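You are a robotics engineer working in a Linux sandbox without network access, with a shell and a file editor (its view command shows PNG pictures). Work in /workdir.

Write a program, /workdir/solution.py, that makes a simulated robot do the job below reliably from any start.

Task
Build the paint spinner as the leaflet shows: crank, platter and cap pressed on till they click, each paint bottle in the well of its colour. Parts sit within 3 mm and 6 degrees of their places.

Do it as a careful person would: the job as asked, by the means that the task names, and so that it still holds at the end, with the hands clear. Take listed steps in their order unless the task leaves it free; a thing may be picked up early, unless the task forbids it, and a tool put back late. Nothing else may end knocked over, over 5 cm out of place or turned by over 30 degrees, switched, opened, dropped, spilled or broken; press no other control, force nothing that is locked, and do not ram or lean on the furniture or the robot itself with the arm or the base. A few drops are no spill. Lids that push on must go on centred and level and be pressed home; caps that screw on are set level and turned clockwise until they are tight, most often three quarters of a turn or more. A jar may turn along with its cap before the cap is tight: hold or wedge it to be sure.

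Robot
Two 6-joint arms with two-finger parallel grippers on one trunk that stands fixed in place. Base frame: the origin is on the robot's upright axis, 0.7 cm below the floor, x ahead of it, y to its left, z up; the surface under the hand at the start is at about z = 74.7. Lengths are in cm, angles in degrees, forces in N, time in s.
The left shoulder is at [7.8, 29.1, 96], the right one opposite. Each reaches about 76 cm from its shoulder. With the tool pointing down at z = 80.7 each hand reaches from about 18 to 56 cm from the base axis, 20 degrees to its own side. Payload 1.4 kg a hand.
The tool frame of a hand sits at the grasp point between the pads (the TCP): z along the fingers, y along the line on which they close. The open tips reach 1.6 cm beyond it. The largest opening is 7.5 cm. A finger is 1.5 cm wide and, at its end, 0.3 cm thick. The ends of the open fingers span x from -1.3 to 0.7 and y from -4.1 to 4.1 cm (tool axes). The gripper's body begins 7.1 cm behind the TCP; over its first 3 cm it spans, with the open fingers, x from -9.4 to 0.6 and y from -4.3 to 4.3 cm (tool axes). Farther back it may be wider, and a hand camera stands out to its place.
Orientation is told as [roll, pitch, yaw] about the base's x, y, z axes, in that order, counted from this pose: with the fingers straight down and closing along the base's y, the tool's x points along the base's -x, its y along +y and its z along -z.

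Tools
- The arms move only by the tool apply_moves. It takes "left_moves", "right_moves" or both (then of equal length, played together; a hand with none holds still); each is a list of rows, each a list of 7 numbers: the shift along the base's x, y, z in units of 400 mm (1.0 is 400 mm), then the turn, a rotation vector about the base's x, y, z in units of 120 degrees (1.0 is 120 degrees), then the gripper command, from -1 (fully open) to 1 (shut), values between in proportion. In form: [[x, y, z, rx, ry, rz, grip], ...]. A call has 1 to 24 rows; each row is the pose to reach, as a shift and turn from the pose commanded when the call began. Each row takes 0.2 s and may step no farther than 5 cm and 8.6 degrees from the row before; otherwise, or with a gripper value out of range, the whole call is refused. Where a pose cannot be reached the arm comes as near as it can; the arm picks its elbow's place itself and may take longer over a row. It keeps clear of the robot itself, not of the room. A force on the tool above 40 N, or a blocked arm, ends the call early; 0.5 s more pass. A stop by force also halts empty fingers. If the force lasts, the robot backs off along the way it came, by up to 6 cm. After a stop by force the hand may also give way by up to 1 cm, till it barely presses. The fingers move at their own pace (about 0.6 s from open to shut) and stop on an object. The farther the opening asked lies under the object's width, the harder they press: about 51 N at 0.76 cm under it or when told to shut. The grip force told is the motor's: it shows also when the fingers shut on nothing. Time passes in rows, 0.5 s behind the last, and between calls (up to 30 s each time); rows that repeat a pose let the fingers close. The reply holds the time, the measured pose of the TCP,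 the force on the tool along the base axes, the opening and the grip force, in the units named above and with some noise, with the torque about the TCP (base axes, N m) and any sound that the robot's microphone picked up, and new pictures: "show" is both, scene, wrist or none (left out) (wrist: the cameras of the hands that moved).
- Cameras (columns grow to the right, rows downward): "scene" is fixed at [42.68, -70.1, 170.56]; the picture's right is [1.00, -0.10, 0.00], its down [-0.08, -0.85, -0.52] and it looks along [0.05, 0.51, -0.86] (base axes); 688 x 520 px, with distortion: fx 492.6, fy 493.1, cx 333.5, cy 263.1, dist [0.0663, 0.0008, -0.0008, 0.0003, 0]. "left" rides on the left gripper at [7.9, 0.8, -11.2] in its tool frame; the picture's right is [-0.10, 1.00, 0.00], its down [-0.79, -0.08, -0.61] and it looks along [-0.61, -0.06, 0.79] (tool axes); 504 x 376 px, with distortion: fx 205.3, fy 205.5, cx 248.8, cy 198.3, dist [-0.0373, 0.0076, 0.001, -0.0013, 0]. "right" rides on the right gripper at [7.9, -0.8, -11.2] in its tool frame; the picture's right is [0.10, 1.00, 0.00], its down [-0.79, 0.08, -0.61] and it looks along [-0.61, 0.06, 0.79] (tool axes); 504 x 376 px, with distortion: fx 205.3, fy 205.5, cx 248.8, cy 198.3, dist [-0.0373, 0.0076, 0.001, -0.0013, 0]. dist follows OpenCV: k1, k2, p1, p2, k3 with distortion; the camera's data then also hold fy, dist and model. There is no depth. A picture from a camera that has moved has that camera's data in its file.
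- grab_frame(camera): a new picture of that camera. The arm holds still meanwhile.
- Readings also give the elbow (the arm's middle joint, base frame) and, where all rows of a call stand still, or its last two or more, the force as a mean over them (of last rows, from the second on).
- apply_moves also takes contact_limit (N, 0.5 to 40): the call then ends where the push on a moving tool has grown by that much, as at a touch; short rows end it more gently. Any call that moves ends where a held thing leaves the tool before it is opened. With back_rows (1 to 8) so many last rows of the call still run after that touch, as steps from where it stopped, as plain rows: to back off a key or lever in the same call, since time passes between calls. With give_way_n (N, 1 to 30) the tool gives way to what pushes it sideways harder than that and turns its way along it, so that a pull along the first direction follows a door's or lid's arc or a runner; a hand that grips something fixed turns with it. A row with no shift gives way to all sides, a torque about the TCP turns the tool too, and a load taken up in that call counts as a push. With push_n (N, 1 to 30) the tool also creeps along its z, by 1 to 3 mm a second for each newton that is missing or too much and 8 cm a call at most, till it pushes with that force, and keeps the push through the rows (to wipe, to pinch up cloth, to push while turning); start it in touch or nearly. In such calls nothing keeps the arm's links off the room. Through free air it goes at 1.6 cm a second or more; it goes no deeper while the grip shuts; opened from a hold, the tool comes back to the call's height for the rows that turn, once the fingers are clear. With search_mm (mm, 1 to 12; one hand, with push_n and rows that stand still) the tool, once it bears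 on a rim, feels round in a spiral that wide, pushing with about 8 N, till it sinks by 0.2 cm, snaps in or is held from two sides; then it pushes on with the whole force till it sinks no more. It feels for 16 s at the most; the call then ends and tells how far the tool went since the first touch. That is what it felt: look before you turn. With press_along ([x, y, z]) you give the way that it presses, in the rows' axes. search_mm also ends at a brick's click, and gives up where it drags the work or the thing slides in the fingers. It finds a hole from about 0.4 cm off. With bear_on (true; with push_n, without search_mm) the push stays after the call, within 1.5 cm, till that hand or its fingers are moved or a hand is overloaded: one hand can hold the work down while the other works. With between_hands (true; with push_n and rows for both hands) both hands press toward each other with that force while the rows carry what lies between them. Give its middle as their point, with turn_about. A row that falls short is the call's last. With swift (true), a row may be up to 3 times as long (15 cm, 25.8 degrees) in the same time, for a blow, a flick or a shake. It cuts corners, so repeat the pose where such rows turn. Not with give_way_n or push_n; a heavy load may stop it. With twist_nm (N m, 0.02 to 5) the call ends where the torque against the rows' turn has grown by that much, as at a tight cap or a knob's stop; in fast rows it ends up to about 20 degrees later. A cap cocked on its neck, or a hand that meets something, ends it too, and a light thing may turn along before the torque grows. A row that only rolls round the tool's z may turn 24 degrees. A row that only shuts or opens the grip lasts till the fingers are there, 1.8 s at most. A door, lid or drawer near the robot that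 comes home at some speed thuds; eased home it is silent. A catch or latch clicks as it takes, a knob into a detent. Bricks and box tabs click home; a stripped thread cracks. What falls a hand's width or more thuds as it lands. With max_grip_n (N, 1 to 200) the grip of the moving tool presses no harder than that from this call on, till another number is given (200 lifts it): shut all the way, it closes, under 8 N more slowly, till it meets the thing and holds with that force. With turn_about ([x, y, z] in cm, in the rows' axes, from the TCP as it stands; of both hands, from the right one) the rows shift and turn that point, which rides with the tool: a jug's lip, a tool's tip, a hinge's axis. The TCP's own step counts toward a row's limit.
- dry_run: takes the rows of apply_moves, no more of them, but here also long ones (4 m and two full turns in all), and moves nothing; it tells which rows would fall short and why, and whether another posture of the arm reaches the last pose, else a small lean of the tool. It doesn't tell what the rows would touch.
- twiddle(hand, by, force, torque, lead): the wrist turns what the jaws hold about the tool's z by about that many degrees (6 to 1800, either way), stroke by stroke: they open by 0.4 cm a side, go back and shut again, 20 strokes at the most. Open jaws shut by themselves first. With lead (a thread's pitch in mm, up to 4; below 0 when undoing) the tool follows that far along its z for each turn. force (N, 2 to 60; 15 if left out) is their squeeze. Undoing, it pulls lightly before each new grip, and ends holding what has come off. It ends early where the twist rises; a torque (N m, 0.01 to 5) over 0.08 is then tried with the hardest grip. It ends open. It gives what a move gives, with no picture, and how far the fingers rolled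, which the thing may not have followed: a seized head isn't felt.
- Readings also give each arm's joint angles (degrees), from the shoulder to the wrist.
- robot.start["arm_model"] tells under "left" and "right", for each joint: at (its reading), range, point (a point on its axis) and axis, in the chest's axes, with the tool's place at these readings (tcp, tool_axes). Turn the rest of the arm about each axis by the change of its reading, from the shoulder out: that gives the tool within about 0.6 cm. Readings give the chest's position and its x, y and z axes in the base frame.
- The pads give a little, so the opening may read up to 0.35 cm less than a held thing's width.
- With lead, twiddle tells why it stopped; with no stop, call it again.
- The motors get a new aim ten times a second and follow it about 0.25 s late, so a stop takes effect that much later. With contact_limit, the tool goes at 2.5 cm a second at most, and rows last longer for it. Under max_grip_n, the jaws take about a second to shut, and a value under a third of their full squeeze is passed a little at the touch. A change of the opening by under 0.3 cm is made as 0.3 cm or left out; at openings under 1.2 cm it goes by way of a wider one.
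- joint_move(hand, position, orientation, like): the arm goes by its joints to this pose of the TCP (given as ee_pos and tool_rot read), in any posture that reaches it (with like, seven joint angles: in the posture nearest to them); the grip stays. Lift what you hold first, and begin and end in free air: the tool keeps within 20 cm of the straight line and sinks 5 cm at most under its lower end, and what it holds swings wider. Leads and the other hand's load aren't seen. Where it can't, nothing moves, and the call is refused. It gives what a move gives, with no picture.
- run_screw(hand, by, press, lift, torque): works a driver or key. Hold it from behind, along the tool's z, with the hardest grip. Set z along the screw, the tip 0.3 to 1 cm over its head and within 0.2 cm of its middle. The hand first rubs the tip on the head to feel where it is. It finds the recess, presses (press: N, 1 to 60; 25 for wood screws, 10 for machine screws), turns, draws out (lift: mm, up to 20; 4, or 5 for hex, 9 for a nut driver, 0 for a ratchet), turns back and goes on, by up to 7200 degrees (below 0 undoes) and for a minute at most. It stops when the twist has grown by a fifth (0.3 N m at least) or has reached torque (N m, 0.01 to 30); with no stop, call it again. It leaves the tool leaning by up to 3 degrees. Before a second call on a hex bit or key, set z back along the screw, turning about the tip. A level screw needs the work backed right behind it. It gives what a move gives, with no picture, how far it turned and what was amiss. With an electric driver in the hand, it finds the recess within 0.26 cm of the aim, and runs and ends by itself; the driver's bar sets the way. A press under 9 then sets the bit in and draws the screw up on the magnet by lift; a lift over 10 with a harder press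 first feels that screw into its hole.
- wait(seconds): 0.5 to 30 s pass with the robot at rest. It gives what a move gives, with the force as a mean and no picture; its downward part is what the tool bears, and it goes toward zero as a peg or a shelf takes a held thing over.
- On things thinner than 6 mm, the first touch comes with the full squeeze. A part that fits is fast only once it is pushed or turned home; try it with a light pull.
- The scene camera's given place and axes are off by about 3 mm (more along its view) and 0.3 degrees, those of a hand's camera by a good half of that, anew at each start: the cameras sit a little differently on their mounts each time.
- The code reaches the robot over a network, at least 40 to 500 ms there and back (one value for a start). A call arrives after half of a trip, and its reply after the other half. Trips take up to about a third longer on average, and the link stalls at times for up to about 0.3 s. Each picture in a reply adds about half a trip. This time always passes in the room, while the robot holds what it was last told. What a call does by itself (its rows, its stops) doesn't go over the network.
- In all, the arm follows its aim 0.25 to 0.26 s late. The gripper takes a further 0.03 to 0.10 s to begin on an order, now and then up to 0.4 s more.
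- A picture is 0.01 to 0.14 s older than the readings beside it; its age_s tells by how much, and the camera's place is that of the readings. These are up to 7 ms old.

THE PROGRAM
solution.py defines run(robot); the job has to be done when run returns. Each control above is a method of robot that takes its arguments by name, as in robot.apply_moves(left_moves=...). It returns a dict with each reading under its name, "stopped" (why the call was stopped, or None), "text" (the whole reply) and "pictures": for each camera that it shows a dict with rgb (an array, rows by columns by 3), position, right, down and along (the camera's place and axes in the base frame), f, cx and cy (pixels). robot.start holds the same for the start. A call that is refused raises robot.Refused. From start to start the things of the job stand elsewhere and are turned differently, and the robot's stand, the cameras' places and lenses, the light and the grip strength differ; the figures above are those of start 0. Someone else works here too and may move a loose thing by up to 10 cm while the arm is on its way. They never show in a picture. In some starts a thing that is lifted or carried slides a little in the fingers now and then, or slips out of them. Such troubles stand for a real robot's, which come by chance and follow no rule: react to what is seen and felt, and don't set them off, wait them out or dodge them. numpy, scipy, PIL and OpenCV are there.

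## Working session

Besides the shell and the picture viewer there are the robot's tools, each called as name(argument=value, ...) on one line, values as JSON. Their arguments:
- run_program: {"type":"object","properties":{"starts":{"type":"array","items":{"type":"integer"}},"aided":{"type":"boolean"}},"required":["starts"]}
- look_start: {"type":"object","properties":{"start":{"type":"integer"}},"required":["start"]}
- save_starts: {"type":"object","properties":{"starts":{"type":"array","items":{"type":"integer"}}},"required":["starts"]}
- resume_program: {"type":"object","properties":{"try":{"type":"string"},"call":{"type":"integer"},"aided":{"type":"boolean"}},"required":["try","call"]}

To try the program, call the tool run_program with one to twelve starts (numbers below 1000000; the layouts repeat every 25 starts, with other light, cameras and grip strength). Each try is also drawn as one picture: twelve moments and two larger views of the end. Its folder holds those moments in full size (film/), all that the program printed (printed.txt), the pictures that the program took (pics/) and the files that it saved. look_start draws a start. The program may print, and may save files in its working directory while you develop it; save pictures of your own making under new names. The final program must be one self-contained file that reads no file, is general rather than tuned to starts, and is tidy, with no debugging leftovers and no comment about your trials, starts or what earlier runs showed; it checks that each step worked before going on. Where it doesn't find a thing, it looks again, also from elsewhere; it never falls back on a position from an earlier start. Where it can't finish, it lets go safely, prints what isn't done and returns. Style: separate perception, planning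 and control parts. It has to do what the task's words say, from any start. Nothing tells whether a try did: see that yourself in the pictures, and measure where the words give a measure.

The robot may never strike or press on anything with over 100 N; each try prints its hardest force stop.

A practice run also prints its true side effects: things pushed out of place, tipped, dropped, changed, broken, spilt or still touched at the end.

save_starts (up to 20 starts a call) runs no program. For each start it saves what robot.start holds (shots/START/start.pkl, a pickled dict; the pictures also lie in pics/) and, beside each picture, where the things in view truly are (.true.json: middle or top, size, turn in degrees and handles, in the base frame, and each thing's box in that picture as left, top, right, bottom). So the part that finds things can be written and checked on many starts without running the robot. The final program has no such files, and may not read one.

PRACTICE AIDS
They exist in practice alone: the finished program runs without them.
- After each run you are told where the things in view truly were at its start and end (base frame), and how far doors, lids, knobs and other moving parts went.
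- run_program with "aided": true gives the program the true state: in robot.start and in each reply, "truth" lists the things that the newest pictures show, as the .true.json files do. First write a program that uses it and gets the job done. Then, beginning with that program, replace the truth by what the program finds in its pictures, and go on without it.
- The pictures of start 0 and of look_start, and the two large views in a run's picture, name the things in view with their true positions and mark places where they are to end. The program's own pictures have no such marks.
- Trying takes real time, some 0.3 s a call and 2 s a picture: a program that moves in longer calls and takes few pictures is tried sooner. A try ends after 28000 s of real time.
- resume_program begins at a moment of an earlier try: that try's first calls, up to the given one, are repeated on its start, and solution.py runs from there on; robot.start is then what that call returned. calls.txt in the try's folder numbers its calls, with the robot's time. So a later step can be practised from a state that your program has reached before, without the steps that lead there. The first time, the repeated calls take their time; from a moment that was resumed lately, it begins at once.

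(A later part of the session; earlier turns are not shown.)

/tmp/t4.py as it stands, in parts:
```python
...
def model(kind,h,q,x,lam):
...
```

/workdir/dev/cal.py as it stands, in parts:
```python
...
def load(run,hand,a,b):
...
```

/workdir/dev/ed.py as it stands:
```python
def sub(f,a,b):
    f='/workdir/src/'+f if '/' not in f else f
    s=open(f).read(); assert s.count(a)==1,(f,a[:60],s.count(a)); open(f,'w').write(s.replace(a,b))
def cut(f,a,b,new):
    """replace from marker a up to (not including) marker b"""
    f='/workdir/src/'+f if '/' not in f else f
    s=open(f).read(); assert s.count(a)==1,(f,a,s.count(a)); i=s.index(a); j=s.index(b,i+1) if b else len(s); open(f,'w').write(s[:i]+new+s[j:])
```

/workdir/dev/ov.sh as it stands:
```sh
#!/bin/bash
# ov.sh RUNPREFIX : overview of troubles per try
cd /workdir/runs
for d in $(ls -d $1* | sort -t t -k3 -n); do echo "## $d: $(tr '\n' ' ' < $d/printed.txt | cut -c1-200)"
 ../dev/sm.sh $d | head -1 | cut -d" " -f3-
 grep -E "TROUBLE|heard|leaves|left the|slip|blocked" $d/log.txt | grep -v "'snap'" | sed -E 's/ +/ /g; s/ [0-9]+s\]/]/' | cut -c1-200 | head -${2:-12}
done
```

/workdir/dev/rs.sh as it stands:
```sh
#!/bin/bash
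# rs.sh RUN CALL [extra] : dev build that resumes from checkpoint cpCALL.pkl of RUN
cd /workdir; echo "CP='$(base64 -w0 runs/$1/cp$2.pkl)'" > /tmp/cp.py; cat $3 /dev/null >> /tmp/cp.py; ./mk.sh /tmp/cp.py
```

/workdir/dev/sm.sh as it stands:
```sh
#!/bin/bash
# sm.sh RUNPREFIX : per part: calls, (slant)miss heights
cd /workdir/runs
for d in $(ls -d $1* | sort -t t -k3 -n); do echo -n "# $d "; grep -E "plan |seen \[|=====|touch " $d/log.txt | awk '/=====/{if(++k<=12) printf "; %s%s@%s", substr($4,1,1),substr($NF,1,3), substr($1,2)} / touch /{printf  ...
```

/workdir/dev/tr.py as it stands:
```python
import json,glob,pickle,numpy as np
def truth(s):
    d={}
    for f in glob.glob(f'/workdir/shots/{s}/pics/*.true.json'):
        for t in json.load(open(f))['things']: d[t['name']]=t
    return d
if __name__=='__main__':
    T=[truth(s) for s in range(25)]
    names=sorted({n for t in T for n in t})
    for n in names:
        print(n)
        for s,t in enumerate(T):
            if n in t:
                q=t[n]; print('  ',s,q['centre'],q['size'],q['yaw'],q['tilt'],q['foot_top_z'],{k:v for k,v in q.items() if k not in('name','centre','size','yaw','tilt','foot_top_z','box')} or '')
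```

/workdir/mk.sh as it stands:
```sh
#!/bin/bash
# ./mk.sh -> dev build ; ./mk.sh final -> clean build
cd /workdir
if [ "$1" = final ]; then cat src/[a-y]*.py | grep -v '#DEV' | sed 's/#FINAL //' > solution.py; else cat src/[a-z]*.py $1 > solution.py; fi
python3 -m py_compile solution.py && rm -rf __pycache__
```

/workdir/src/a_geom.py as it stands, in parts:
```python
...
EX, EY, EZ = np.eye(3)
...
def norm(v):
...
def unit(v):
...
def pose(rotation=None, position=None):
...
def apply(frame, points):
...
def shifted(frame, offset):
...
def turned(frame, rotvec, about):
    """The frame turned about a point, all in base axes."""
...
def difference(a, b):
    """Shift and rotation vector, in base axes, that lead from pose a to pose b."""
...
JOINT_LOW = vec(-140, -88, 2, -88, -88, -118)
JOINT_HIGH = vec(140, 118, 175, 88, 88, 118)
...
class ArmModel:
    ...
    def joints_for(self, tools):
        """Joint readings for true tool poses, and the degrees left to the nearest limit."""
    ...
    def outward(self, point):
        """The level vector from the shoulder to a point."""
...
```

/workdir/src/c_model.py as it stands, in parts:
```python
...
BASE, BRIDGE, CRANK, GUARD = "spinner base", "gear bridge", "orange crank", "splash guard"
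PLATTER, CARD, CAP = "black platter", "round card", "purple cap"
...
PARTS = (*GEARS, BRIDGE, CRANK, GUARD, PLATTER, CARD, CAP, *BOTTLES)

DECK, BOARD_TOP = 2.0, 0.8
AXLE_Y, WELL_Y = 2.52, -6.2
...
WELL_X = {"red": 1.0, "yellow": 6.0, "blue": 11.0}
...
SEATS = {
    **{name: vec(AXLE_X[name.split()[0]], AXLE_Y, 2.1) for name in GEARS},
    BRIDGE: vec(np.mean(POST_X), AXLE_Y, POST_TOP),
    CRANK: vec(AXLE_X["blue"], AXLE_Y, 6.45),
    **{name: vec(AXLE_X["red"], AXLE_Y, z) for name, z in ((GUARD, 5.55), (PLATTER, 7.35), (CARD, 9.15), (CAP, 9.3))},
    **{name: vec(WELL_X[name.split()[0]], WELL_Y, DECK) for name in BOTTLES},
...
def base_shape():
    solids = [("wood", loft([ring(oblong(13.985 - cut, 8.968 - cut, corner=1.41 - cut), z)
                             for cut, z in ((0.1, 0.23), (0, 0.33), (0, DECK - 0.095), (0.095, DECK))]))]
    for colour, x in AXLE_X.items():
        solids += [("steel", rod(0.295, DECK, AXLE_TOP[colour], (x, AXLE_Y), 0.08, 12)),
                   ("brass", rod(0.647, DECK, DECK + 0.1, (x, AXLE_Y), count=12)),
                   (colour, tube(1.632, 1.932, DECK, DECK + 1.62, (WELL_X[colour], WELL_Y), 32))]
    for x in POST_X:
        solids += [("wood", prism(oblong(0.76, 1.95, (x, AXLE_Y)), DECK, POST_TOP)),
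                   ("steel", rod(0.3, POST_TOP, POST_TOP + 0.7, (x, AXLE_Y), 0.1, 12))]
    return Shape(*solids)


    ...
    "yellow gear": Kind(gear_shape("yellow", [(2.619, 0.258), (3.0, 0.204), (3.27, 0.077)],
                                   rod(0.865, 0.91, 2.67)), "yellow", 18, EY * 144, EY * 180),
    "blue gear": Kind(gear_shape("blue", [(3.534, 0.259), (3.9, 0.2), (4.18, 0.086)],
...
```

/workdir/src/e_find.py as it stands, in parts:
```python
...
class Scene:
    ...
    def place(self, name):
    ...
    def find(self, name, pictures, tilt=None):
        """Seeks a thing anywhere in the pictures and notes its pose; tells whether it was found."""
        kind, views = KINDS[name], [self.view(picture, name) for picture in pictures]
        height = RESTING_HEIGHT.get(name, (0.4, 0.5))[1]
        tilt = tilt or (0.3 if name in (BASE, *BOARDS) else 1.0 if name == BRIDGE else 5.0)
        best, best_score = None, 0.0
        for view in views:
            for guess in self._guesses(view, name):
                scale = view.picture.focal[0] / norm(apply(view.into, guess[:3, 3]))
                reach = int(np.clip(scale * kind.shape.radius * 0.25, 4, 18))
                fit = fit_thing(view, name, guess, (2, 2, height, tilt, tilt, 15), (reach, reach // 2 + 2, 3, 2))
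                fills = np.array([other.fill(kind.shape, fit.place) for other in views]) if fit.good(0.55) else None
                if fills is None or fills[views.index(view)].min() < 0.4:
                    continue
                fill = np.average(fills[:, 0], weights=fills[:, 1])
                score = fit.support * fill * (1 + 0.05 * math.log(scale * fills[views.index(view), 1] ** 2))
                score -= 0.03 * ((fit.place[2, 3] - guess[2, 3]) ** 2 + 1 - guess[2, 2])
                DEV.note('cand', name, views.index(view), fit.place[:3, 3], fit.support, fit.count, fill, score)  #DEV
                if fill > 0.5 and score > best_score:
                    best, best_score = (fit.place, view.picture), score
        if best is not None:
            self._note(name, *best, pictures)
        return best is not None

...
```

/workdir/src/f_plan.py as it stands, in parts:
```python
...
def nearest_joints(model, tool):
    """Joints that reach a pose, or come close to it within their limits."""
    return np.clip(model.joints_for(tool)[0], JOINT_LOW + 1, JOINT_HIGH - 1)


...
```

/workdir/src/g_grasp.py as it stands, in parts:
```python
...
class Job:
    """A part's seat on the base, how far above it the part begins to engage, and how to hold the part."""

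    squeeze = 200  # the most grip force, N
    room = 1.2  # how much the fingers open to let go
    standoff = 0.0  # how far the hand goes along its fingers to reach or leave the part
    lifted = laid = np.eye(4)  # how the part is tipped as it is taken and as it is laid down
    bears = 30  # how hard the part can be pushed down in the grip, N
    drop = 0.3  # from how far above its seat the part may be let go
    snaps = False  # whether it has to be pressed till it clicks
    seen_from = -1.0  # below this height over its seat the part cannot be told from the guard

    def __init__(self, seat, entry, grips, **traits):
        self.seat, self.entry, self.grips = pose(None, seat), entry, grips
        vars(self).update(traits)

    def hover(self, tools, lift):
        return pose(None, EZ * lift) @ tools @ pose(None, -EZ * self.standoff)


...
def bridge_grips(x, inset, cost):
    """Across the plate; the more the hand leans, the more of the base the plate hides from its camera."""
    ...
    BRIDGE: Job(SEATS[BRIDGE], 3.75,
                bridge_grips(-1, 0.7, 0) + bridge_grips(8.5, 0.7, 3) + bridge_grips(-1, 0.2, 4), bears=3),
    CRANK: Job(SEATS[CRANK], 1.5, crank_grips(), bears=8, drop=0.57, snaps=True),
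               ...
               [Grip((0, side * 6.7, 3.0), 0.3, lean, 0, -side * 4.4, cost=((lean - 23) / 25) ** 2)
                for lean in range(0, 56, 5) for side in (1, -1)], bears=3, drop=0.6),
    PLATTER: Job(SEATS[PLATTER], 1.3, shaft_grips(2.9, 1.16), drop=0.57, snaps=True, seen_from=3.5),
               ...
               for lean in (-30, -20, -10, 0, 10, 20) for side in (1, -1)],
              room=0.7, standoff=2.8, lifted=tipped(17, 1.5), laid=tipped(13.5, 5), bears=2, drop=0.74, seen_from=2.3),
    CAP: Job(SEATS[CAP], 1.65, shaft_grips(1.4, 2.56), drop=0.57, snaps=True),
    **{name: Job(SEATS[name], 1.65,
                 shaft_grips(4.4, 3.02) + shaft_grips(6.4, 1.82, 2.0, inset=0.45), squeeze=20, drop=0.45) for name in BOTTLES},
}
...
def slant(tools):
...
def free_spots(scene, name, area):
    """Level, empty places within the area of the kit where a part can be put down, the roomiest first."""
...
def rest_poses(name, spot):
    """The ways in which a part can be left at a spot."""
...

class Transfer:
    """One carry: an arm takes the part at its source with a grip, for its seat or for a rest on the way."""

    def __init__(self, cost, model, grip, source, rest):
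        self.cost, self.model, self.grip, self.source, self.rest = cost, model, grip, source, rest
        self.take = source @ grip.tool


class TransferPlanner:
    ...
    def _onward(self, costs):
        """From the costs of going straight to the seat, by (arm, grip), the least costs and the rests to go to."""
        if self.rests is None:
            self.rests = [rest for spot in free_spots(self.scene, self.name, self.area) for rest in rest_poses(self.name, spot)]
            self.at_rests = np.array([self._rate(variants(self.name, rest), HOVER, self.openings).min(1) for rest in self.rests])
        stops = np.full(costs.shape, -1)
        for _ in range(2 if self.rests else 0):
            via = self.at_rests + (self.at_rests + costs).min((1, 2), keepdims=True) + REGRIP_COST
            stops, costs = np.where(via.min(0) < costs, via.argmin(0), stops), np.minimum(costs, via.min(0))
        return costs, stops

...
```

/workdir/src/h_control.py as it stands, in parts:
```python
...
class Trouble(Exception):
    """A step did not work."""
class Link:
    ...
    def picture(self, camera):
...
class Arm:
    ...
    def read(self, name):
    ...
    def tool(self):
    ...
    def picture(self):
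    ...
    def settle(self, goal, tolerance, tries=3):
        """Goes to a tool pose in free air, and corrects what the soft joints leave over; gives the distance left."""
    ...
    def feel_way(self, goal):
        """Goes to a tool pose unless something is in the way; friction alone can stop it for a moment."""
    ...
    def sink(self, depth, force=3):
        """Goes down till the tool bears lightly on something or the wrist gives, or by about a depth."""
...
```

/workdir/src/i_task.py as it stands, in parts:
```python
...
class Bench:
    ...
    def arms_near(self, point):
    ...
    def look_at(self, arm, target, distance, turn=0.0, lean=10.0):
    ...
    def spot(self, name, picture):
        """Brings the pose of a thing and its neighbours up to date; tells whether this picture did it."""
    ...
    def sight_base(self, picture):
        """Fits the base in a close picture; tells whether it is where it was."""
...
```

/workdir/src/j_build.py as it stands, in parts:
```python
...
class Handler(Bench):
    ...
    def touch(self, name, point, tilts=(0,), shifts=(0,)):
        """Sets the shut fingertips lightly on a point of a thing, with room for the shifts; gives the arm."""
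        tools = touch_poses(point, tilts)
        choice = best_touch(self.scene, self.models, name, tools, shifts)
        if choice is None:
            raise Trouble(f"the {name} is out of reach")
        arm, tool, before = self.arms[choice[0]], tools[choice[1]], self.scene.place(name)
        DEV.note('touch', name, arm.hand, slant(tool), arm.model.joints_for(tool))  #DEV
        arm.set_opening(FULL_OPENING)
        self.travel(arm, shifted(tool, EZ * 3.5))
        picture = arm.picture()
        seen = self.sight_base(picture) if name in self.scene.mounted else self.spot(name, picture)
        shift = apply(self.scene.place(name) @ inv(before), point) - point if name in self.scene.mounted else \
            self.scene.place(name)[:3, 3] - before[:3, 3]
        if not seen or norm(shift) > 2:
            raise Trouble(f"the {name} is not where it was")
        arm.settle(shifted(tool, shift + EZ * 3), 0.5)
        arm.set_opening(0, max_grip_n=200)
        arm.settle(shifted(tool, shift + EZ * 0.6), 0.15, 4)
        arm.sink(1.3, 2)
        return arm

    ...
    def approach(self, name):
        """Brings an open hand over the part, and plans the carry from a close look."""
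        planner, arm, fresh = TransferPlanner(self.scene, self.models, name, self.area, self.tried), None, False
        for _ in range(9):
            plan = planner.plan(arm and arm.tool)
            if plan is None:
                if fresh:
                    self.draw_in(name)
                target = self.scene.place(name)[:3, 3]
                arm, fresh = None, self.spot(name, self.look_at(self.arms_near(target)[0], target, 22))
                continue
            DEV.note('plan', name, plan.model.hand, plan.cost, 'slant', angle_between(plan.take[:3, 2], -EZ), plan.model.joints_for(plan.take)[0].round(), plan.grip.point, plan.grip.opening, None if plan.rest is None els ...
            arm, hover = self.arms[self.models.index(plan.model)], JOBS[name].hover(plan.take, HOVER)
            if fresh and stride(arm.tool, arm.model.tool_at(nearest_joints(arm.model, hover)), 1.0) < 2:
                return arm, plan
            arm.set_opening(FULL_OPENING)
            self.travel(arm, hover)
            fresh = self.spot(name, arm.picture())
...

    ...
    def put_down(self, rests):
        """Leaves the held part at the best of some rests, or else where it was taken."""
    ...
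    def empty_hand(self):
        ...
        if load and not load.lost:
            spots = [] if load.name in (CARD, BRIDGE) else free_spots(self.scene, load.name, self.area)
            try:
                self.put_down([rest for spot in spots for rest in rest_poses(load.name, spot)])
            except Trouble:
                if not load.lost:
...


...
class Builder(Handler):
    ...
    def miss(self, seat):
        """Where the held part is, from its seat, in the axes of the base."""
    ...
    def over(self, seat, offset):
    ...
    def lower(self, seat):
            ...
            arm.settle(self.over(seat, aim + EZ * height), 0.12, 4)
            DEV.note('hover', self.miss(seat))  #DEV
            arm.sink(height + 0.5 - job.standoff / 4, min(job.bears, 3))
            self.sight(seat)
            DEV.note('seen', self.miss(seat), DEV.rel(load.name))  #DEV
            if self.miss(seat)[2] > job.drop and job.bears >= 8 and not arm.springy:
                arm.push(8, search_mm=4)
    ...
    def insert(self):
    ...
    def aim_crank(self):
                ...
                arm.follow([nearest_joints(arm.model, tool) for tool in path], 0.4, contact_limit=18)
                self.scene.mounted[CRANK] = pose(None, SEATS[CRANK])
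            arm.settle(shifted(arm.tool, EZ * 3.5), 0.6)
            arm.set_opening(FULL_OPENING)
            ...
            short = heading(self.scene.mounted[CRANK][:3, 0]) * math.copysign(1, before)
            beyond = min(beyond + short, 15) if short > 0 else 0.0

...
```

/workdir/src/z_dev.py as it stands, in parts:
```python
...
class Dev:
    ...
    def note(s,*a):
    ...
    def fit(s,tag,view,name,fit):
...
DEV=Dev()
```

```bash
cd /workdir && python - <<'E'
import sys; sys.path.insert(0,'dev')
from ed import *
sub('f_plan.py','''    """Joints that reach a pose, or come close to it within their limits."""
    return np.clip(model.joints_for(tool)[0], JOINT_LOW + 1, JOINT_HIGH - 1)
''','''    """Joints that reach a pose or come close to it within their limits; at full stretch the tool leans a little."""
    across = np.cross(unit(model.outward(tool[:3, 3])), EZ)
    for lean in np.arange(0, 4.1, 0.5):
        q, margin = model.joints_for(turned(tool, across * lean, tool[:3, 3]))
        if abs(margin) > 0.01:
            break
    return np.clip(q, JOINT_LOW + 1, JOINT_HIGH - 1)
''')
sub('c_model.py','"yellow", 18, EY * 144, EY * 180)','"yellow", 18, EY * 144)')
sub('c_model.py','DECK, BOARD_TOP = 2.0, 0.8','DECK, WELL_TOP, BOARD_TOP = 2.0, 3.62, 0.8')
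sub('c_model.py','DECK, DECK + 1.62,','DECK, WELL_TOP,')
sub('e_find.py','''                score -= 0.03 * ((fit.place[2, 3] - guess[2, 3]) ** 2 + 1 - guess[2, 2])
''','''                buried = max(self.table - apply(fit.place, kind.shape.points)[:, 2].min(), 0)
                score -= 0.03 * ((fit.place[2, 3] - guess[2, 3]) ** 2 + 2 * buried ** 2 * (name in PARTS) + 1 - guess[2, 2])
''')
sub('j_build.py','''        arm.settle(shifted(tool, shift + EZ * 0.6), 0.15, 4)
        arm.sink(1.3, 2)
''','''        if not arm.feel_way(shifted(tool, shift + EZ * 0.8)):
            arm.settle(shifted(arm.tool, EZ * 3.5), 0.6)
            raise Trouble(f"something is in the way over the {name}")
        arm.settle(shifted(tool, shift + EZ * 0.6), 0.15, 4)
        arm.sink(1.3, 2)
''')
sub('j_build.py','''                arm, fresh = None, self.spot(name, self.look_at(self.arms_near(target)[0], target, 22))
''','''                picture = self.look_at(self.arms_near(target)[0], target, 22, (30, -30, 0)[attempt % 3])
                self.scene.find(name, [picture])
                arm, fresh = None, self.spot(name, picture)
''')
sub('j_build.py','''        for _ in range(9):
            plan = planner''','''        for attempt in range(9):
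            plan = planner''')
sub('j_build.py','''            DEV.note('hover', self.miss(seat))  #DEV
''','''            DEV.note('hover', self.miss(seat), arm.model.joints_for(self.over(seat, aim + EZ * height))[1])  #DEV
            if norm((self.miss(seat) - aim)[:2]) > 0.6 and (attempt or height < job.entry):
                raise Trouble(f"the seat of the {load.name} is out of reach")
''')
sub('j_build.py','''job.drop and job.bears >= 8 and not arm.springy''','''job.drop and job.feels and not arm.springy''')
sub('g_grasp.py','''    drop = 0.3  #''','''    feels = True  # whether the part is held firmly enough to feel for its seat
    drop = 0.3  #''')
sub('g_grasp.py','bridge_grips(-1, 0.2, 4), bears=3)','bridge_grips(-1, 0.2, 4), bears=3, feels=False)')
sub('g_grasp.py','bears=3, drop=0.6)','bears=3, feels=False, drop=0.6)')
sub('g_grasp.py','bears=2, drop=0.74, seen_from=2.3)','bears=2, feels=False,\n              drop=0.74, seen_from=2.3)')
sub('g_grasp.py','squeeze=20, drop=0.45)','squeeze=20, feels=False, drop=0.45)\n      ')
sub('g_grasp.py','''            self.rests = [rest for spot in free_spots(self.scene, self.name, self.area) for rest in rest_poses(self.name, spot)]
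''','''            self.rests = rests_for(self.scene, self.name, self.area)
''')
sub('g_grasp.py','''class Transfer:''','''def rests_for(scene, name, area):
    """Where a part can be left to be taken anew; the long bridge is laid across the empty wells."""
    if name == BRIDGE:
        return [scene.place(BASE) @ pose(None, (WELL_X["yellow"] + along, WELL_Y, WELL_TOP)) for along in (0, 3, -3)]
    return [rest for spot in free_spots(scene, name, area) for rest in rest_poses(name, spot) if name != CARD]


class Transfer:''')
sub('j_build.py','''            spots = [] if load.name in (CARD, BRIDGE) else free_spots(self.scene, load.name, self.area)
            try:
                self.put_down([rest for spot in spots for rest in rest_poses(load.name, spot)])
''','''            try:
                self.put_down([] if load.name == BRIDGE else rests_for(self.scene, load.name, self.area))
''')
sub('j_build.py','''                self.scene.mounted[CRANK] = pose(None, SEATS[CRANK])
''','''                DEV.note('swept', beyond, len(path), *difference(path[0], path[-1]), *difference(path[-1], arm.tool), arm.read('ft_force'), slant(arm.tool), arm.model.joints_for(path[-1]))  #DEV
                if globals().get('SWEEP'): self.sight_base(arm.picture())  #DEV
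                self.scene.mounted[CRANK] = pose(None, SEATS[CRANK])
''')
E
echo "SWEEP=1" > /tmp/x.py; dev/rs.sh 029_start5 521 /tmp/x.py; grep -n "squeeze=20" -A2 src/g_grasp.py
```

```text
86:                 shaft_grips(4.4, 3.02) + shaft_grips(6.4, 1.82, 2.0, inset=0.45), squeeze=20, feels=False, drop=0.45)
87-       for name in BOTTLES},
88-}
```

resume_program(try="029_start5", call=521, aided=true)

```text
start 5: the program ran to its end; ended at 962 s after 69 calls; force stops 0; side effects: none; picture: runs/030_start5/film.png
truly, at the start (base frame, cm): spinner base middle [47.8, -5.4, 77.1], turned -90.0 degrees; red gear middle [37.4, -35.8, 78.2], turned -34.0 degrees; yellow gear middle [63.1, -15.3, 75.4], turned -7.0 degrees; blue gear middle [60.7, -47.9, 77.6], turned -59.0 degrees; gear bridge middle [45.1, -34.3, 77.0], turned -91.0 degrees; splash guard middle [63.2, 38.6, 77.2], turned -139.0 degrees; round card middle [43.8, 24.8, 77.2], turned -96.0 degrees; red paint bottle middle [47.0, -52.9, 78.3], turned 93.0 degrees; yellow paint bottle middle [44.0, -52.2, 75.6], turned -178.0 degrees; blue paint bottle middle [32.8, -28.8, 79.1], turned 147.0 degrees; orange crank middle [61.9, -38.0, 75.1], turned 126.0 degrees; black platter middle [56.3, 21.3, 76.7], turned 92.0 degrees; purple cap middle [31.5, 3.7, 75.4], turned -169.0 degrees; gear board middle [45.6, -34.3, 75.2], turned -91.0 degrees; bowl board middle [50.4, 31.0, 76.1], turned -96.0 degrees
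truly, at the end (base frame, cm): spinner base middle [47.8, -5.4, 77.1], turned -90.0 degrees; blue gear middle [50.2, -10.8, 79.1], turned 136.0 degrees; gear bridge middle [50.3, -6.2, 80.0], turned -90.0 degrees; splash guard middle [50.2, 0.6, 82.0], turned -167.0 degrees; round card middle [50.2, 0.6, 83.3], turned -133.0 degrees; red paint bottle middle [41.6, -6.4, 80.3], turned 157.0 degrees; yellow paint bottle middle [41.6, -11.4, 80.3], turned -93.0 degrees; blue paint bottle middle [41.5, -16.4, 80.3], turned 169.0 degrees; orange crank middle [50.2, -12.2, 82.9], turned -94.0 degrees; black platter middle [50.3, 0.6, 83.4], turned 72.0 degrees; purple cap middle [50.3, 0.6, 84.8], turned -127.0 degrees; gear board middle [45.6, -34.1, 75.2], turned -91.0 degrees
The paint spinner is built.
```

```bash
cd /workdir && sed -i '87s/.*/       for name in BOTTLES},/' src/g_grasp.py; grep -A1 swept runs/030_start5/log.txt | sed -E 's/ +/ /g' | cut -c1-260 | head -20; N=$(grep -A1 swept runs/030_start5/log.txt | grep -o 'fit#[0-9]*' | cut -c5- | sed -n '1p;5p' | paste -sd,); python dev/fs.py 030_start5 $N 2 0.8
```

```text
[531 886s] swept 3.00 4 [ 0.67 -0.69 0. ] [0. 0. 0.] [-0.01 0.06 0.09] [ 0.17 -0.05 -0.51] [-5.0, -0.5, -0.9] 10.11 (array([20.32, 47.94, 64.55, 58.6 , 1.95, -0.09]), np.float64(29.251587815580134))
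[532 886s] fit#223 base spinner base 0.89 339 err [-0.01 -0.17 0.27] tilt 0.4/0 yaw -0.9
--
[539 896s] swept 8.03 4 [ 0.8 -0.77 0. ] [0. 0. 0.] [0.08 0.14 0.11] [ 0.12 -0.5 -0.55] [-3.8, -0.4, -0.2] 10.51 (array([20.25, 48.23, 64.07, 58.78, 1.97, -0.01]), np.float64(28.918129761863856))
[540 896s] fit#226 base spinner base 0.90 329 err [-0.01 -0.19 0.25] tilt 0.5/0 yaw -1.0
--
[547 907s] swept 12.97 5 [ 0.93 -0.85 0. ] [0. 0. 0.] [0.05 0.16 0.37] [ 0.2 -0.14 -0.41] [-5.6, -1.7, -0.9] 10.20 (array([20.13, 48.39, 63.61, 59.09, 1.99, 0.1 ]), np.float64(28.59257133742553))
[548 907s] fit#229 base spinner base 0.89 334 err [-0.01 -0.2 0.27] tilt 0.4/0 yaw -0.9
--
[555 918s] swept 15 5 [ 0.98 -0.87 0. ] [0. 0. 0.] [-0.08 0.15 0.27] [ 0.25 -0.01 -0.4 ] [-5.4, -0.3, 0.9] 10.10 (array([20.05, 48.52, 63.33, 59.24, 2. , 0.18]), np.float64(28.398152627496376))
[556 918s] fit#232 base spinner base 0.89 334 err [ 0.02 -0.23 0.26] tilt 0.5/0 yaw -1.0
--
[563 930s] swept 15 5 [ 1.01 -0.91 0. ] [0. 0. 0.] [-0.22 0.15 0.19] [ 0.31 0.11 -0.48] [-6.6, -0.9, -0.1] 10.00 (array([20.01, 48.6 , 63.27, 59.21, 2.01, 0.23]), np.float64(28.3590229142447))
[564 930s] fit#235 base spinner base 0.91 329 err [ 0.01 -0.23 0.24] tilt 0.5/0 yaw -1.0
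--
[571 941s] swept 15 5 [ 0.98 -0.87 0. ] [0. 0. 0.] [-0.03 0.2 0.18] [ 0.41 -0.17 -0.38] [0.4, 0.6, 2.6] 10.30 (array([20.03, 48.52, 63.3 , 59.27, 2. , 0.2 ]), np.float64(28.374304474219358))
[572 941s] fit#238 base spinner base 0.90 329 err [ 0.01 -0.2 0.26] tilt 0.4/0 yaw -0.9
--
[579 952s] swept 15 5 [ 0.98 -0.87 0. ] [0. 0. 0.] [0.03 0.23 0.24] [ 0.14 -0.27 -0.43] [-6.1, -1.6, -0.4] 10.30 (array([20.02, 48.54, 63.38, 59.16, 2.01, 0.21]), np.float64(28.435918997155994))
[580 952s] fit#241 base spinner base 0.91 327 err [ 0.01 -0.22 0.23] tilt 0.4/0 yaw -0.9
```

View /workdir/view/v.png

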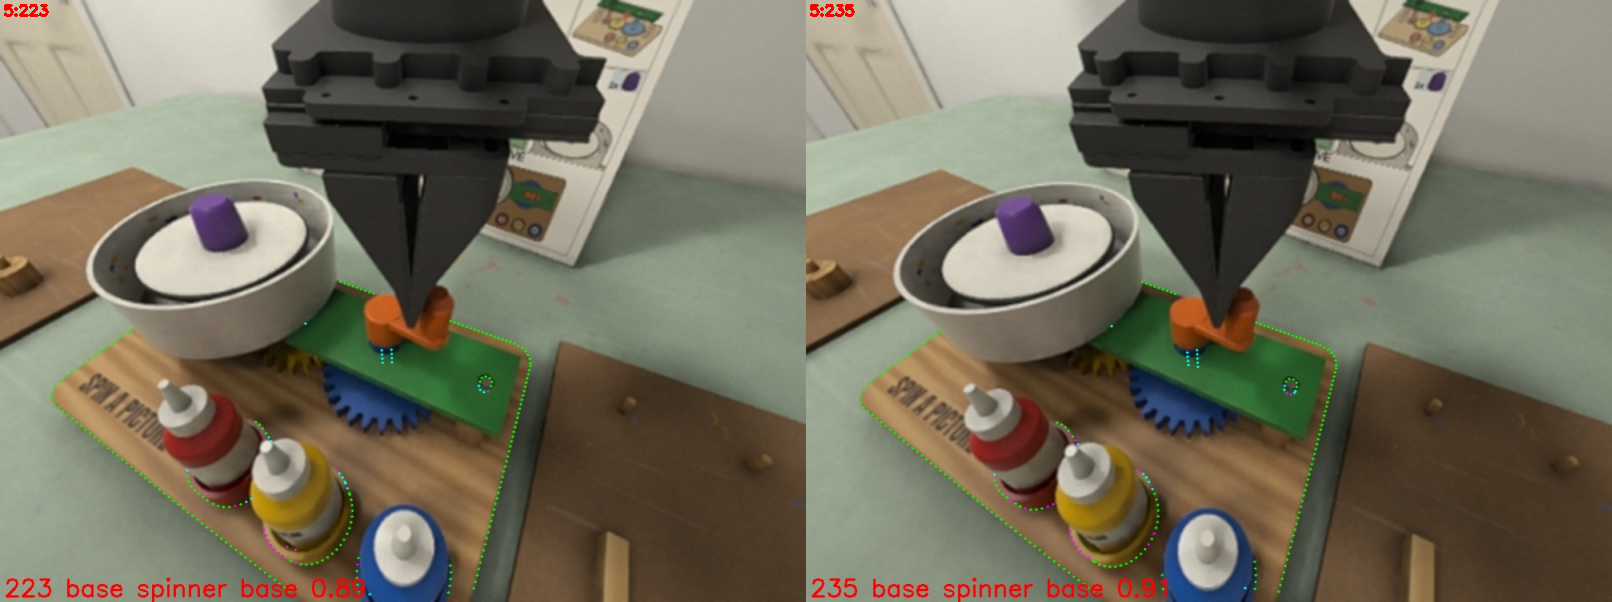

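```bash
cd /workdir && python - <<'E'
import sys; sys.path.insert(0,'dev')
from ed import *
sub('j_build.py','''                if globals().get('SWEEP'): self.sight_base(arm.picture())  #DEV
''','')
sub('j_build.py','min(beyond + short, 15)','min(beyond + short, 30)')
E
./mk.sh; python dev/t_plan.py "[BRIDGE]" | awk '{printf "%s %s %s | ",$1,$2,$3}'; echo; (python dev/t_plan.py "[BRIDGE]" "(5,7,0)" | awk '{printf "%s %s %s | ",$1,$2,$3}'; echo) & (python dev/t_plan.py "[BRIDGE]" "(8,0,0)" | awk '{printf "%s %s %s | ",$1,$2,$3}'; echo); wait
```

```text
0 r20 4.3 | 1 r25 1.0 | 2 r25 4.3 | 3 l35 2.9 | 4 r25 0.9 | 5 r15 0.5 | 6 r25 0.9 | 7 l30 2.0 | 8 r20v 3.9 | 9 r25v 4.0 | 10 r30 1.7 | 11 r10v 4.7 | 12 r20 1.0 | 13 r20 0.7 | 14 r15 3.7 | 15 r30 1.1 | 16 r30 1.2 | 17 r35 7.1 | 18 l25 0.6 | 19 r20 0.6 | 20 r25v 5.7 | 21 r20 0.6 | 22 r30 2.2 | 23 r25v 10.2 | 24 r20 0.9 | 
0 NONE 0 | 1 r5v 6.8 | 2 r25v 12.7 | 3 l35 2.9 | 4 r10v 9.2 | 5 r21 4.1 | 6 r10v 9.6 | 7 r45 5.3 | 8 l32 11.8 | 9 r35v 12.6 | 10 r15v 10.6 | 11 NONE 0 | 12 r10v 20.5 | 13 r16 6.8 | 14 r15v 11.0 | 15 r20 5.6 | 16 r10v 4.0 | 17 r30v 12.7 | 18 l21 4.2 | 19 r20 4.2 | 20 NONE 0 | 21 r20 3.9 | 22 r21 7.4 | 23 NONE 0 | 24 r5v 8.4 | 
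0 r25v 10.1 | 1 r10v 4.1 | 2 r25v 10.7 | 3 l35 2.9 | 4 r12 6.8 | 5 r5v 5.2 | 6 r10v 4.9 | 7 l30 2.2 | 8 l35 6.5 | 9 r35v 8.8 | 10 r15v 8.8 | 11 r35v 10.4 | 12 r15v 6.9 | 13 r20 4.4 | 14 r30v 5.7 | 15 r20v 4.0 | 16 r15v 3.8 | 17 r30v 10.9 | 18 l25 0.7 | 19 r10v 4.5 | 20 NONE 0 | 21 r30 4.8 | 22 r20v 5.1 | 23 NONE 0 | 24 r5v 5.5 | 
```

run_program(starts=[23,8,9,20,21,14,19,36], aided=true)

```text
start 23: the program ran to its end; ended at 855 s after 569 calls; force stops 0; side effects: none; picture: runs/031_start23/film.png
truly, at the start (base frame, cm): spinner base middle [57.9, 13.1, 77.4], turned -89.0 degrees; red gear middle [41.3, 15.5, 77.6], turned -115.0 degrees; yellow gear middle [36.1, -3.5, 76.2], turned -83.0 degrees; blue gear middle [49.5, -38.3, 77.2], turned 174.0 degrees; gear bridge middle [52.2, -16.0, 77.2], turned -88.0 degrees; splash guard middle [52.4, 60.2, 77.4], turned -118.0 degrees; round card middle [45.2, 40.5, 77.4], turned -89.0 degrees; red paint bottle middle [41.4, -12.3, 79.3], turned 123.0 degrees; yellow paint bottle middle [38.3, -35.3, 78.5], turned -153.0 degrees; blue paint bottle middle [71.6, -13.2, 78.5], turned -5.0 degrees; orange crank middle [41.1, 0.7, 75.3], turned 80.0 degrees; black platter middle [58.2, 40.8, 76.9], turned -89.0 degrees; purple cap middle [38.6, 23.2, 75.7], turned -31.0 degrees; gear board middle [52.7, -16.0, 75.5], turned -88.0 degrees
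truly, at the end (base frame, cm): spinner base middle [57.9, 13.2, 77.4], turned -89.0 degrees; yellow gear middle [60.4, 14.7, 77.8], turned 143.0 degrees; blue gear middle [60.5, 7.7, 79.3], turned -5.0 degrees; gear bridge middle [60.4, 12.4, 80.2], turned -89.0 degrees; splash guard middle [60.2, 19.2, 82.2], turned -151.0 degrees; round card middle [60.2, 19.2, 83.6], turned -160.0 degrees; red paint bottle middle [51.7, 12.0, 80.5], turned 124.0 degrees; yellow paint bottle middle [51.9, 7.0, 80.5], turned -62.0 degrees; blue paint bottle middle [51.9, 2.0, 80.5], turned 16.0 degrees; orange crank middle [60.5, 6.4, 83.1], turned -89.0 degrees; black platter middle [60.2, 19.2, 83.6], turned -113.0 degrees; purple cap middle [60.2, 19.2, 85.0], turned -45.0 degrees; bowl board middle [51.0, 47.4, 76.3], turned -89.0 degrees
The paint spinner is built.

start 8: the program ran to its end; ended at 1107 s after 586 calls; force stops 0; side effects: none; picture: runs/031_start8/film.png
truly, at the start (base frame, cm): spinner base middle [51.9, 13.3, 77.3], turned -86.0 degrees; red gear middle [39.2, -4.8, 78.4], turned 170.0 degrees; yellow gear middle [55.5, -16.5, 76.4], turned -92.0 degrees; blue gear middle [69.3, -21.5, 77.2], turned -105.0 degrees; gear bridge middle [45.9, -17.7, 77.2], turned -92.0 degrees; splash guard middle [58.2, 55.9, 77.4], turned -19.0 degrees; round card middle [45.0, 38.7, 77.3], turned -87.0 degrees; red paint bottle middle [37.6, 12.4, 78.5], turned -97.0 degrees; yellow paint bottle middle [35.2, -18.4, 79.3], turned 118.0 degrees; blue paint bottle middle [31.9, 5.2, 78.5], turned 101.0 degrees; orange crank middle [34.6, -37.7, 75.3], turned -173.0 degrees; black platter middle [58.0, 39.4, 76.9], turned -87.0 degrees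; purple cap middle [39.7, 63.6, 75.6], turned 132.0 degrees; bowl board middle [50.6, 45.8, 76.3], turned -87.0 degrees; gear board middle [46.4, -17.7, 75.4], turned -92.0 degrees
truly, at the end (base frame, cm): spinner base middle [51.9, 13.3, 77.3], turned -86.0 degrees; yellow gear middle [54.3, 14.9, 77.7], turned 83.0 degrees; blue gear middle [54.7, 8.0, 79.3], turned 75.0 degrees; gear bridge middle [54.4, 12.7, 80.2], turned -86.0 degrees; splash guard middle [53.9, 19.5, 82.2], turned -32.0 degrees; round card middle [53.9, 19.4, 83.5], turned -91.0 degrees; red paint bottle middle [45.7, 11.9, 80.5], turned -151.0 degrees; yellow paint bottle middle [46.2, 6.8, 80.5], turned -31.0 degrees; blue paint bottle middle [46.4, 1.9, 80.5], turned 123.0 degrees; orange crank middle [54.8, 6.7, 83.1], turned -88.0 degrees; black platter middle [53.9, 19.5, 83.6], turned -106.0 degrees; purple cap middle [53.9, 19.5, 84.9], turned 84.0 degrees; bowl board middle [50.6, 45.8, 76.3], turned -87.0 degrees
The paint spinner is built.

start 9: the program ran to its end; ended at 1469 s after 811 calls; force stops 0; side effects: spin blue paint on the floor; picture: runs/031_start9/film.png
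truly, at the start (base frame, cm): spinner base middle [51.3, 15.5, 77.7], turned -89.0 degrees; red gear middle [70.9, 3.3, 77.9], turned -57.0 degrees; yellow gear middle [57.8, -40.5, 76.0], turned -65.0 degrees; blue gear middle [64.2, -26.7, 78.3], turned -138.0 degrees; gear bridge middle [52.0, -15.2, 77.5], turned -84.0 degrees; splash guard middle [51.1, 59.8, 77.7], turned -158.0 degrees; round card middle [42.3, 43.0, 77.7], turned -92.0 degrees; red paint bottle middle [32.8, -16.0, 78.8], turned -126.0 degrees; yellow paint bottle middle [37.3, 0.4, 78.8], turned 98.0 degrees; blue paint bottle middle [35.6, -25.6, 78.8], turned 34.0 degrees; orange crank middle [41.1, -10.8, 76.4], turned -9.0 degrees; black platter middle [55.3, 42.6, 77.2], turned -92.0 degrees; purple cap middle [30.5, 29.0, 76.0], turned -98.0 degrees; bowl board middle [48.5, 49.6, 76.6], turned -92.0 degrees; gear board middle [52.5, -15.2, 75.7], turned -84.0 degrees
truly, at the end (base frame, cm): spinner base middle [51.3, 15.5, 77.7], turned -89.0 degrees; gear bridge middle [53.8, 14.8, 80.5], turned -89.0 degrees; splash guard middle [53.6, 21.7, 82.5], turned 164.0 degrees; round card middle [53.7, 21.5, 83.8], turned -92.0 degrees; orange crank middle [53.8, 8.8, 83.4], turned -91.0 degrees; black platter middle [53.6, 21.6, 83.9], turned -115.0 degrees; purple cap middle [53.6, 21.6, 85.3], turned -78.0 degrees; bowl board middle [48.5, 49.6, 76.6], turned -92.0 degrees
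Stopped: the blue paint bottle is not in sight.
Not done: blue paint bottle, yellow paint bottle, red paint bottle.

start 20: the program ran to its end; ended at 960 s after 616 calls; force stops 0; side effects: none; picture: runs/031_start20/film.png
truly, at the start (base frame, cm): spinner base middle [55.9, 11.1, 76.4], turned -91.0 degrees; red gear middle [45.8, -14.8, 77.4], turned 105.0 degrees; yellow gear middle [68.2, -20.1, 75.3], turned -158.0 degrees; blue gear middle [42.1, -33.8, 76.8], turned 72.0 degrees; gear bridge middle [52.8, -19.1, 76.2], turned -88.0 degrees; splash guard middle [64.0, 59.4, 76.3], turned -86.0 degrees; round card middle [45.5, 39.8, 76.4], turned -97.0 degrees; red paint bottle middle [72.9, -32.6, 74.8], turned 87.0 degrees; yellow paint bottle middle [34.6, -14.8, 74.8], turned 92.0 degrees; blue paint bottle middle [55.8, -37.5, 77.5], turned -170.0 degrees; orange crank middle [35.6, 0.2, 74.3], turned -157.0 degrees; black platter middle [63.1, 37.5, 75.9], turned 0.0 degrees; purple cap middle [41.3, 14.7, 74.7], turned -26.0 degrees; gear board middle [53.3, -19.1, 74.4], turned -88.0 degrees; bowl board middle [52.3, 45.8, 75.3], turned -97.0 degrees
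truly, at the end (base frame, cm): spinner base middle [55.9, 11.1, 76.4], turned -91.0 degrees; blue gear middle [58.3, 5.6, 78.3], turned -52.0 degrees; gear bridge middle [58.4, 10.3, 79.2], turned -91.0 degrees; splash guard middle [58.5, 17.0, 81.2], turned -156.0 degrees; round card middle [58.6, 17.0, 82.5], turned -150.0 degrees; red paint bottle middle [49.7, 10.3, 79.5], turned 48.0 degrees; yellow paint bottle middle [49.6, 5.3, 79.5], turned -178.0 degrees; blue paint bottle middle [49.5, 0.2, 79.5], turned -127.0 degrees; orange crank middle [58.3, 4.3, 82.1], turned -91.0 degrees; black platter middle [58.5, 17.0, 82.6], turned -6.0 degrees; purple cap middle [58.5, 17.0, 84.0], turned -33.0 degrees; bowl board middle [52.3, 45.8, 75.3], turned -97.0 degrees
The paint spinner is built.

start 21: the program ran to its end; ended at 1060 s after 642 calls; force stops 0; side effects: none; picture: runs/031_start21/film.png
truly, at the start (base frame, cm): spinner base middle [48.2, -2.2, 77.4], turned -95.0 degrees; red gear middle [33.4, 3.4, 77.6], turned -111.0 degrees; yellow gear middle [26.4, -40.8, 76.2], turned -112.0 degrees; blue gear middle [57.7, -26.1, 78.0], turned -124.0 degrees; gear bridge middle [43.2, -30.7, 77.2], turned -96.0 degrees; splash guard middle [56.8, 45.3, 77.4], turned 170.0 degrees; round card middle [46.1, 24.4, 77.4], turned -86.0 degrees; red paint bottle middle [32.3, -6.8, 78.5], turned -36.0 degrees; yellow paint bottle middle [23.2, -28.9, 75.8], turned -97.0 degrees; blue paint bottle middle [33.4, -12.6, 78.5], turned 142.0 degrees; orange crank middle [33.0, 12.4, 75.3], turned -27.0 degrees; black platter middle [63.4, 22.7, 76.9], turned 129.0 degrees; purple cap middle [34.0, 38.1, 75.7], turned -99.0 degrees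; bowl board middle [51.7, 31.6, 76.3], turned -86.0 degrees; gear board middle [43.7, -30.8, 75.4], turned -96.0 degrees
truly, at the end (base frame, cm): spinner base middle [48.2, -2.2, 77.4], turned -95.0 degrees; yellow gear middle [50.9, -1.0, 77.8], turned -136.0 degrees; blue gear middle [50.2, -7.9, 79.3], turned 115.0 degrees; gear bridge middle [50.7, -3.2, 80.2], turned -95.0 degrees; splash guard middle [51.3, 3.5, 82.2], turned 127.0 degrees; round card middle [51.3, 3.6, 83.5], turned -57.0 degrees; red paint bottle middle [42.0, -2.6, 80.5], turned -39.0 degrees; yellow paint bottle middle [41.6, -7.6, 80.5], turned 93.0 degrees; blue paint bottle middle [41.0, -12.6, 80.5], turned 146.0 degrees; orange crank middle [50.1, -9.2, 83.1], turned -93.0 degrees; black platter middle [51.3, 3.6, 83.6], turned 120.0 degrees; purple cap middle [51.3, 3.6, 85.0], turned -99.0 degrees; gear board middle [43.7, -30.8, 75.4], turned -96.0 degrees
The paint spinner is built.

start 14: the program ran to its end; ended at 891 s after 586 calls; force stops 0; side effects: none; picture: runs/031_start14/film.png
truly, at the start (base frame, cm): spinner base middle [50.5, 3.1, 77.9], turned -84.0 degrees; red gear middle [33.6, -37.4, 78.2], turned -34.0 degrees; yellow gear middle [67.5, -15.0, 76.2], turned -55.0 degrees; blue gear middle [64.7, -36.5, 78.6], turned -157.0 degrees; gear bridge middle [49.9, -28.2, 77.8], turned -84.0 degrees; splash guard middle [40.7, 45.5, 78.0], turned -101.0 degrees; round card middle [38.7, 27.9, 78.0], turned -80.0 degrees; red paint bottle middle [38.3, -46.7, 76.3], turned 5.0 degrees; yellow paint bottle middle [62.1, -24.1, 79.9], turned 143.0 degrees; blue paint bottle middle [36.3, -9.4, 79.1], turned -134.0 degrees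; orange crank middle [33.4, -31.1, 75.9], turned -133.0 degrees; black platter middle [51.5, 30.2, 77.5], turned -80.0 degrees; purple cap middle [35.2, 4.1, 76.2], turned -12.0 degrees; bowl board middle [43.4, 35.6, 76.9], turned -80.0 degrees; gear board middle [50.4, -28.2, 76.0], turned -84.0 degrees
truly, at the end (base frame, cm): spinner base middle [50.5, 3.1, 77.9], turned -84.0 degrees; blue gear middle [53.6, -2.1, 79.9], turned 20.0 degrees; gear bridge middle [53.0, 2.6, 80.8], turned -83.0 degrees; splash guard middle [52.2, 9.3, 82.8], turned -154.0 degrees; round card middle [52.2, 9.3, 84.1], turned -126.0 degrees; red paint bottle middle [44.4, 1.4, 81.1], turned 156.0 degrees; yellow paint bottle middle [45.0, -3.6, 81.1], turned -74.0 degrees; blue paint bottle middle [45.5, -8.6, 81.1], turned -139.0 degrees; orange crank middle [53.7, -3.4, 83.7], turned -85.0 degrees; black platter middle [52.3, 9.3, 84.2], turned -105.0 degrees; purple cap middle [52.3, 9.3, 85.6], turned 2.0 degrees; bowl board middle [43.9, 34.6, 76.9], turned -78.0 degrees
The paint spinner is built.

start 19: the program ran to its end; ended at 777 s after 522 calls; force stops 0; side effects: none; picture: runs/031_start19/film.png
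truly, at the start (base frame, cm): spinner base middle [46.9, 0.6, 76.6], turned -94.0 degrees; red gear middle [43.9, -48.4, 76.9], turned 83.0 degrees; yellow gear middle [51.4, -29.9, 75.7], turned -95.0 degrees; blue gear middle [50.2, -38.9, 77.3], turned -95.0 degrees; gear bridge middle [41.9, -30.6, 76.5], turned -95.0 degrees; splash guard middle [53.6, 47.1, 76.7], turned 63.0 degrees; round card middle [43.6, 26.2, 76.7], turned -88.0 degrees; red paint bottle middle [28.3, -48.3, 77.8], turned 108.0 degrees; yellow paint bottle middle [46.2, -55.4, 77.8], turned 78.0 degrees; blue paint bottle middle [25.6, -24.1, 77.8], turned -127.0 degrees; orange crank middle [60.4, -25.1, 74.6], turned -90.0 degrees; black platter middle [56.6, 26.6, 76.2], turned -88.0 degrees; purple cap middle [62.0, 10.6, 74.9], turned 159.0 degrees; bowl board middle [49.4, 33.2, 75.6], turned -88.0 degrees; gear board middle [42.4, -30.7, 74.7], turned -95.0 degrees
truly, at the end (base frame, cm): spinner base middle [46.7, 0.5, 76.6], turned -94.0 degrees; yellow gear middle [49.4, 1.8, 77.0], turned 172.0 degrees; blue gear middle [48.9, -5.1, 78.6], turned 158.0 degrees; gear bridge middle [49.2, -0.4, 79.5], turned -94.0 degrees; splash guard middle [49.6, 6.4, 81.5], turned -9.0 degrees; round card middle [49.5, 6.4, 82.8], turned -102.0 degrees; red paint bottle middle [40.5, -0.1, 79.8], turned -146.0 degrees; yellow paint bottle middle [40.1, -5.1, 79.8], turned 156.0 degrees; blue paint bottle middle [39.8, -10.0, 79.8], turned -92.0 degrees; orange crank middle [48.8, -6.4, 82.4], turned -95.0 degrees; black platter middle [49.6, 6.4, 82.9], turned -113.0 degrees; purple cap middle [49.6, 6.4, 84.3], turned -169.0 degrees
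The paint spinner is built.

start 36: the program ran to its end; ended at 788 s after 507 calls; force stops 0; side effects: none; picture: runs/031_start36/film.png
truly, at the start (base frame, cm): spinner base middle [52.9, 5.7, 77.9], turned -91.0 degrees; red gear middle [56.6, -13.3, 78.9], turned 44.0 degrees; yellow gear middle [59.3, -30.7, 77.0], turned 148.0 degrees; blue gear middle [41.6, -47.3, 77.7], turned 148.0 degrees; gear bridge middle [47.1, -25.0, 77.7], turned -94.0 degrees; splash guard middle [65.9, 49.3, 77.8], turned -9.0 degrees; round card middle [46.8, 30.7, 77.9], turned -99.0 degrees; red paint bottle middle [57.5, -22.4, 79.8], turned -164.0 degrees; yellow paint bottle middle [39.2, -29.9, 79.8], turned 9.0 degrees; blue paint bottle middle [29.6, -25.0, 79.0], turned -117.0 degrees; orange crank middle [29.7, -39.2, 75.8], turned 134.0 degrees; black platter middle [42.8, 45.3, 77.4], turned -32.0 degrees; purple cap middle [37.4, 17.0, 76.2], turned -101.0 degrees; gear board middle [47.6, -25.0, 75.9], turned -94.0 degrees; bowl board middle [53.8, 36.5, 76.8], turned -99.0 degrees
truly, at the end (base frame, cm): spinner base middle [52.9, 5.7, 77.9], turned -91.0 degrees; blue gear middle [55.3, 0.2, 79.8], turned -39.0 degrees; gear bridge middle [55.4, 4.9, 80.7], turned -91.0 degrees; splash guard middle [55.5, 11.8, 82.7], turned -82.0 degrees; round card middle [55.4, 11.7, 84.0], turned -97.0 degrees; red paint bottle middle [46.7, 4.8, 81.0], turned -116.0 degrees; yellow paint bottle middle [46.6, -0.1, 81.0], turned 63.0 degrees; blue paint bottle middle [46.4, -5.1, 81.0], turned -94.0 degrees; orange crank middle [55.3, -1.1, 83.6], turned -91.0 degrees; black platter middle [55.5, 11.7, 84.1], turned -80.0 degrees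; purple cap middle [55.5, 11.7, 85.5], turned -111.0 degrees
The paint spinner is built.
```

```bash
cd /workdir; dev/ov.sh 031 8
```

```text
## 031_start8: The paint spinner is built. 
; rgea@46; ygea@75 2.3; bgea@107; gbri@137 v; ocra@188 v t; sgua@295; bpla@319; rcar@352 t; pcap@399; bbot@425; ybot@451 v t t; rbot@555
[463] . r 18 [11.14 25.01 2.61] {} F [0.5, 0.9, 1.2] gap 1.66 0.10 row 13 (right hand): the held thing left the tool; the commanded pose is now the measured {'heard': 'thud'}
[464] TROUBLE the yellow paint bottle slipped out of the hand
[523] . r 21 [ -9.37 -14.12 -0.08] {} F [-1.4, -0.7, 1.8] gap 0.00 8.20 row 21 (right hand): the held thing left the tool; the commanded pose is now the measured 
[523] TROUBLE the yellow paint bottle slipped out of the hand
## 031_start9: Stopped: the blue paint bottle is not in sight. Not done: blue paint bottle, yellow paint bottle, red paint bottle. 
; rgea@45 v; ygea@90 v; bgea@138; gbri@163 v; ocra@207 v t; sgua@308; bpla@331; rcar@360 t; pcap@404; bbot@429
[439] . r 6 [ 0.02 -0.01 3.02] {} F [-1.7, -0.5, -1.8] gap 1.97 0.00 row 6 (right hand): the held thing left the tool; the commanded pose is now the measured o 
[440] TROUBLE the blue paint bottle is not seen in the hand
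[441] . r 22 [-0.35 35.12 -0.51] {} F [-0.6, -0.3, -0.4] gap 0.00 5.00 row 5 (right hand): the held thing left the tool; the commanded pose is now the measured o {'heard': 'thud, thud, thud'}
[488] TROUBLE the blue paint bottle is not in sight
[534] TROUBLE the blue paint bottle is not in sight
[580] TROUBLE the blue paint bottle is not in sight
[626] TROUBLE the blue paint bottle is not in sight
[672] TROUBLE the blue paint bottle is not in sight
## 031_start14: The paint spinner is built. 
; rgea@46 2.0 2.3; ygea@86; bgea@110; gbri@132; ocra@174 v t; sgua@251; bpla@276; rcar@307 t t t; pcap@415; bbot@440; ybot@467 v; rbot@533 v
[323] TROUBLE the round card is not seen in the hand
[481] . r 17 [-17.31 19.99 2.24] {} F [-1.9, -0.8, -0.8] gap 0.00 15.10 row 6 (right hand): the held thing left the tool; the commanded pose is now the measured o 
[481] TROUBLE the yellow paint bottle slipped out of the hand
## 031_start19: The paint spinner is built. 
; rgea@63 2.7 2.1 1.4; ygea@109; bgea@136 2.1; gbri@164; ocra@194 v t; sgua@282; bpla@312; rcar@342 t; pcap@386 1.5 t; bbot@434; ybot@461; rbot@491
## 031_start20: The paint spinner is built. 
; rgea@46; ygea@74; bgea@103; gbri@132 v; ocra@180 t; sgua@259; bpla@289; rcar@334 t; pcap@378; bbot@423; ybot@453 v; rbot@509 t t v
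[301] . l 5 [-0.03 -0.01 2.92] {} F [1.1, -0.6, -0.8] gap 0.00 35.10 row 5 (left hand): the held thing left the tool; the commanded pose is now the measured on 
[302] TROUBLE the black platter slipped out of the hand
[390] TROUBLE the fingers did not close on the purple cap
## 031_start21: The paint spinner is built. 
; rgea@63; ygea@89; bgea@117; gbri@147; ocra@174 t; sgua@263; bpla@292; rcar@321 t t t; pcap@429 t t t t t; bbot@529; ybot@553 v; rbot@597
[337] TROUBLE the round card is not seen in the hand
[468] . l 6 [-0.04 0.02 4. ] {} F [-0.9, 0.8, -1.2] gap 0.00 43.50 {'heard': 'pop'}
[483] TROUBLE the purple cap does not click
[496] . l 6 [-0.04 0.02 4. ] {} F [-0.9, -1.0, -1.9] gap 0.00 41.40 {'heard': 'pop'}
[513] TROUBLE the purple cap does not click
## 031_start23: The paint spinner is built. 
; rgea@59 2.6 2.0 2.5 1.6; ygea@95; bgea@120; gbri@150 v; ocra@197 v t; sgua@304; bpla@333; rcar@365 t t; pcap@432; bbot@455; ybot@505; rbot@531
[473] TROUBLE the blue paint bottle is not seen in the hand
## 031_start36: The paint spinner is built. 
; rgea@46 1.8 1.4; ygea@86; bgea@114; gbri@140 v; ocra@191 t; sgua@289; bpla@317; rcar@344 t; pcap@391; bbot@424; ybot@452; rbot@476
[203] TROUBLE the seat of the orange crank is out of reach
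```

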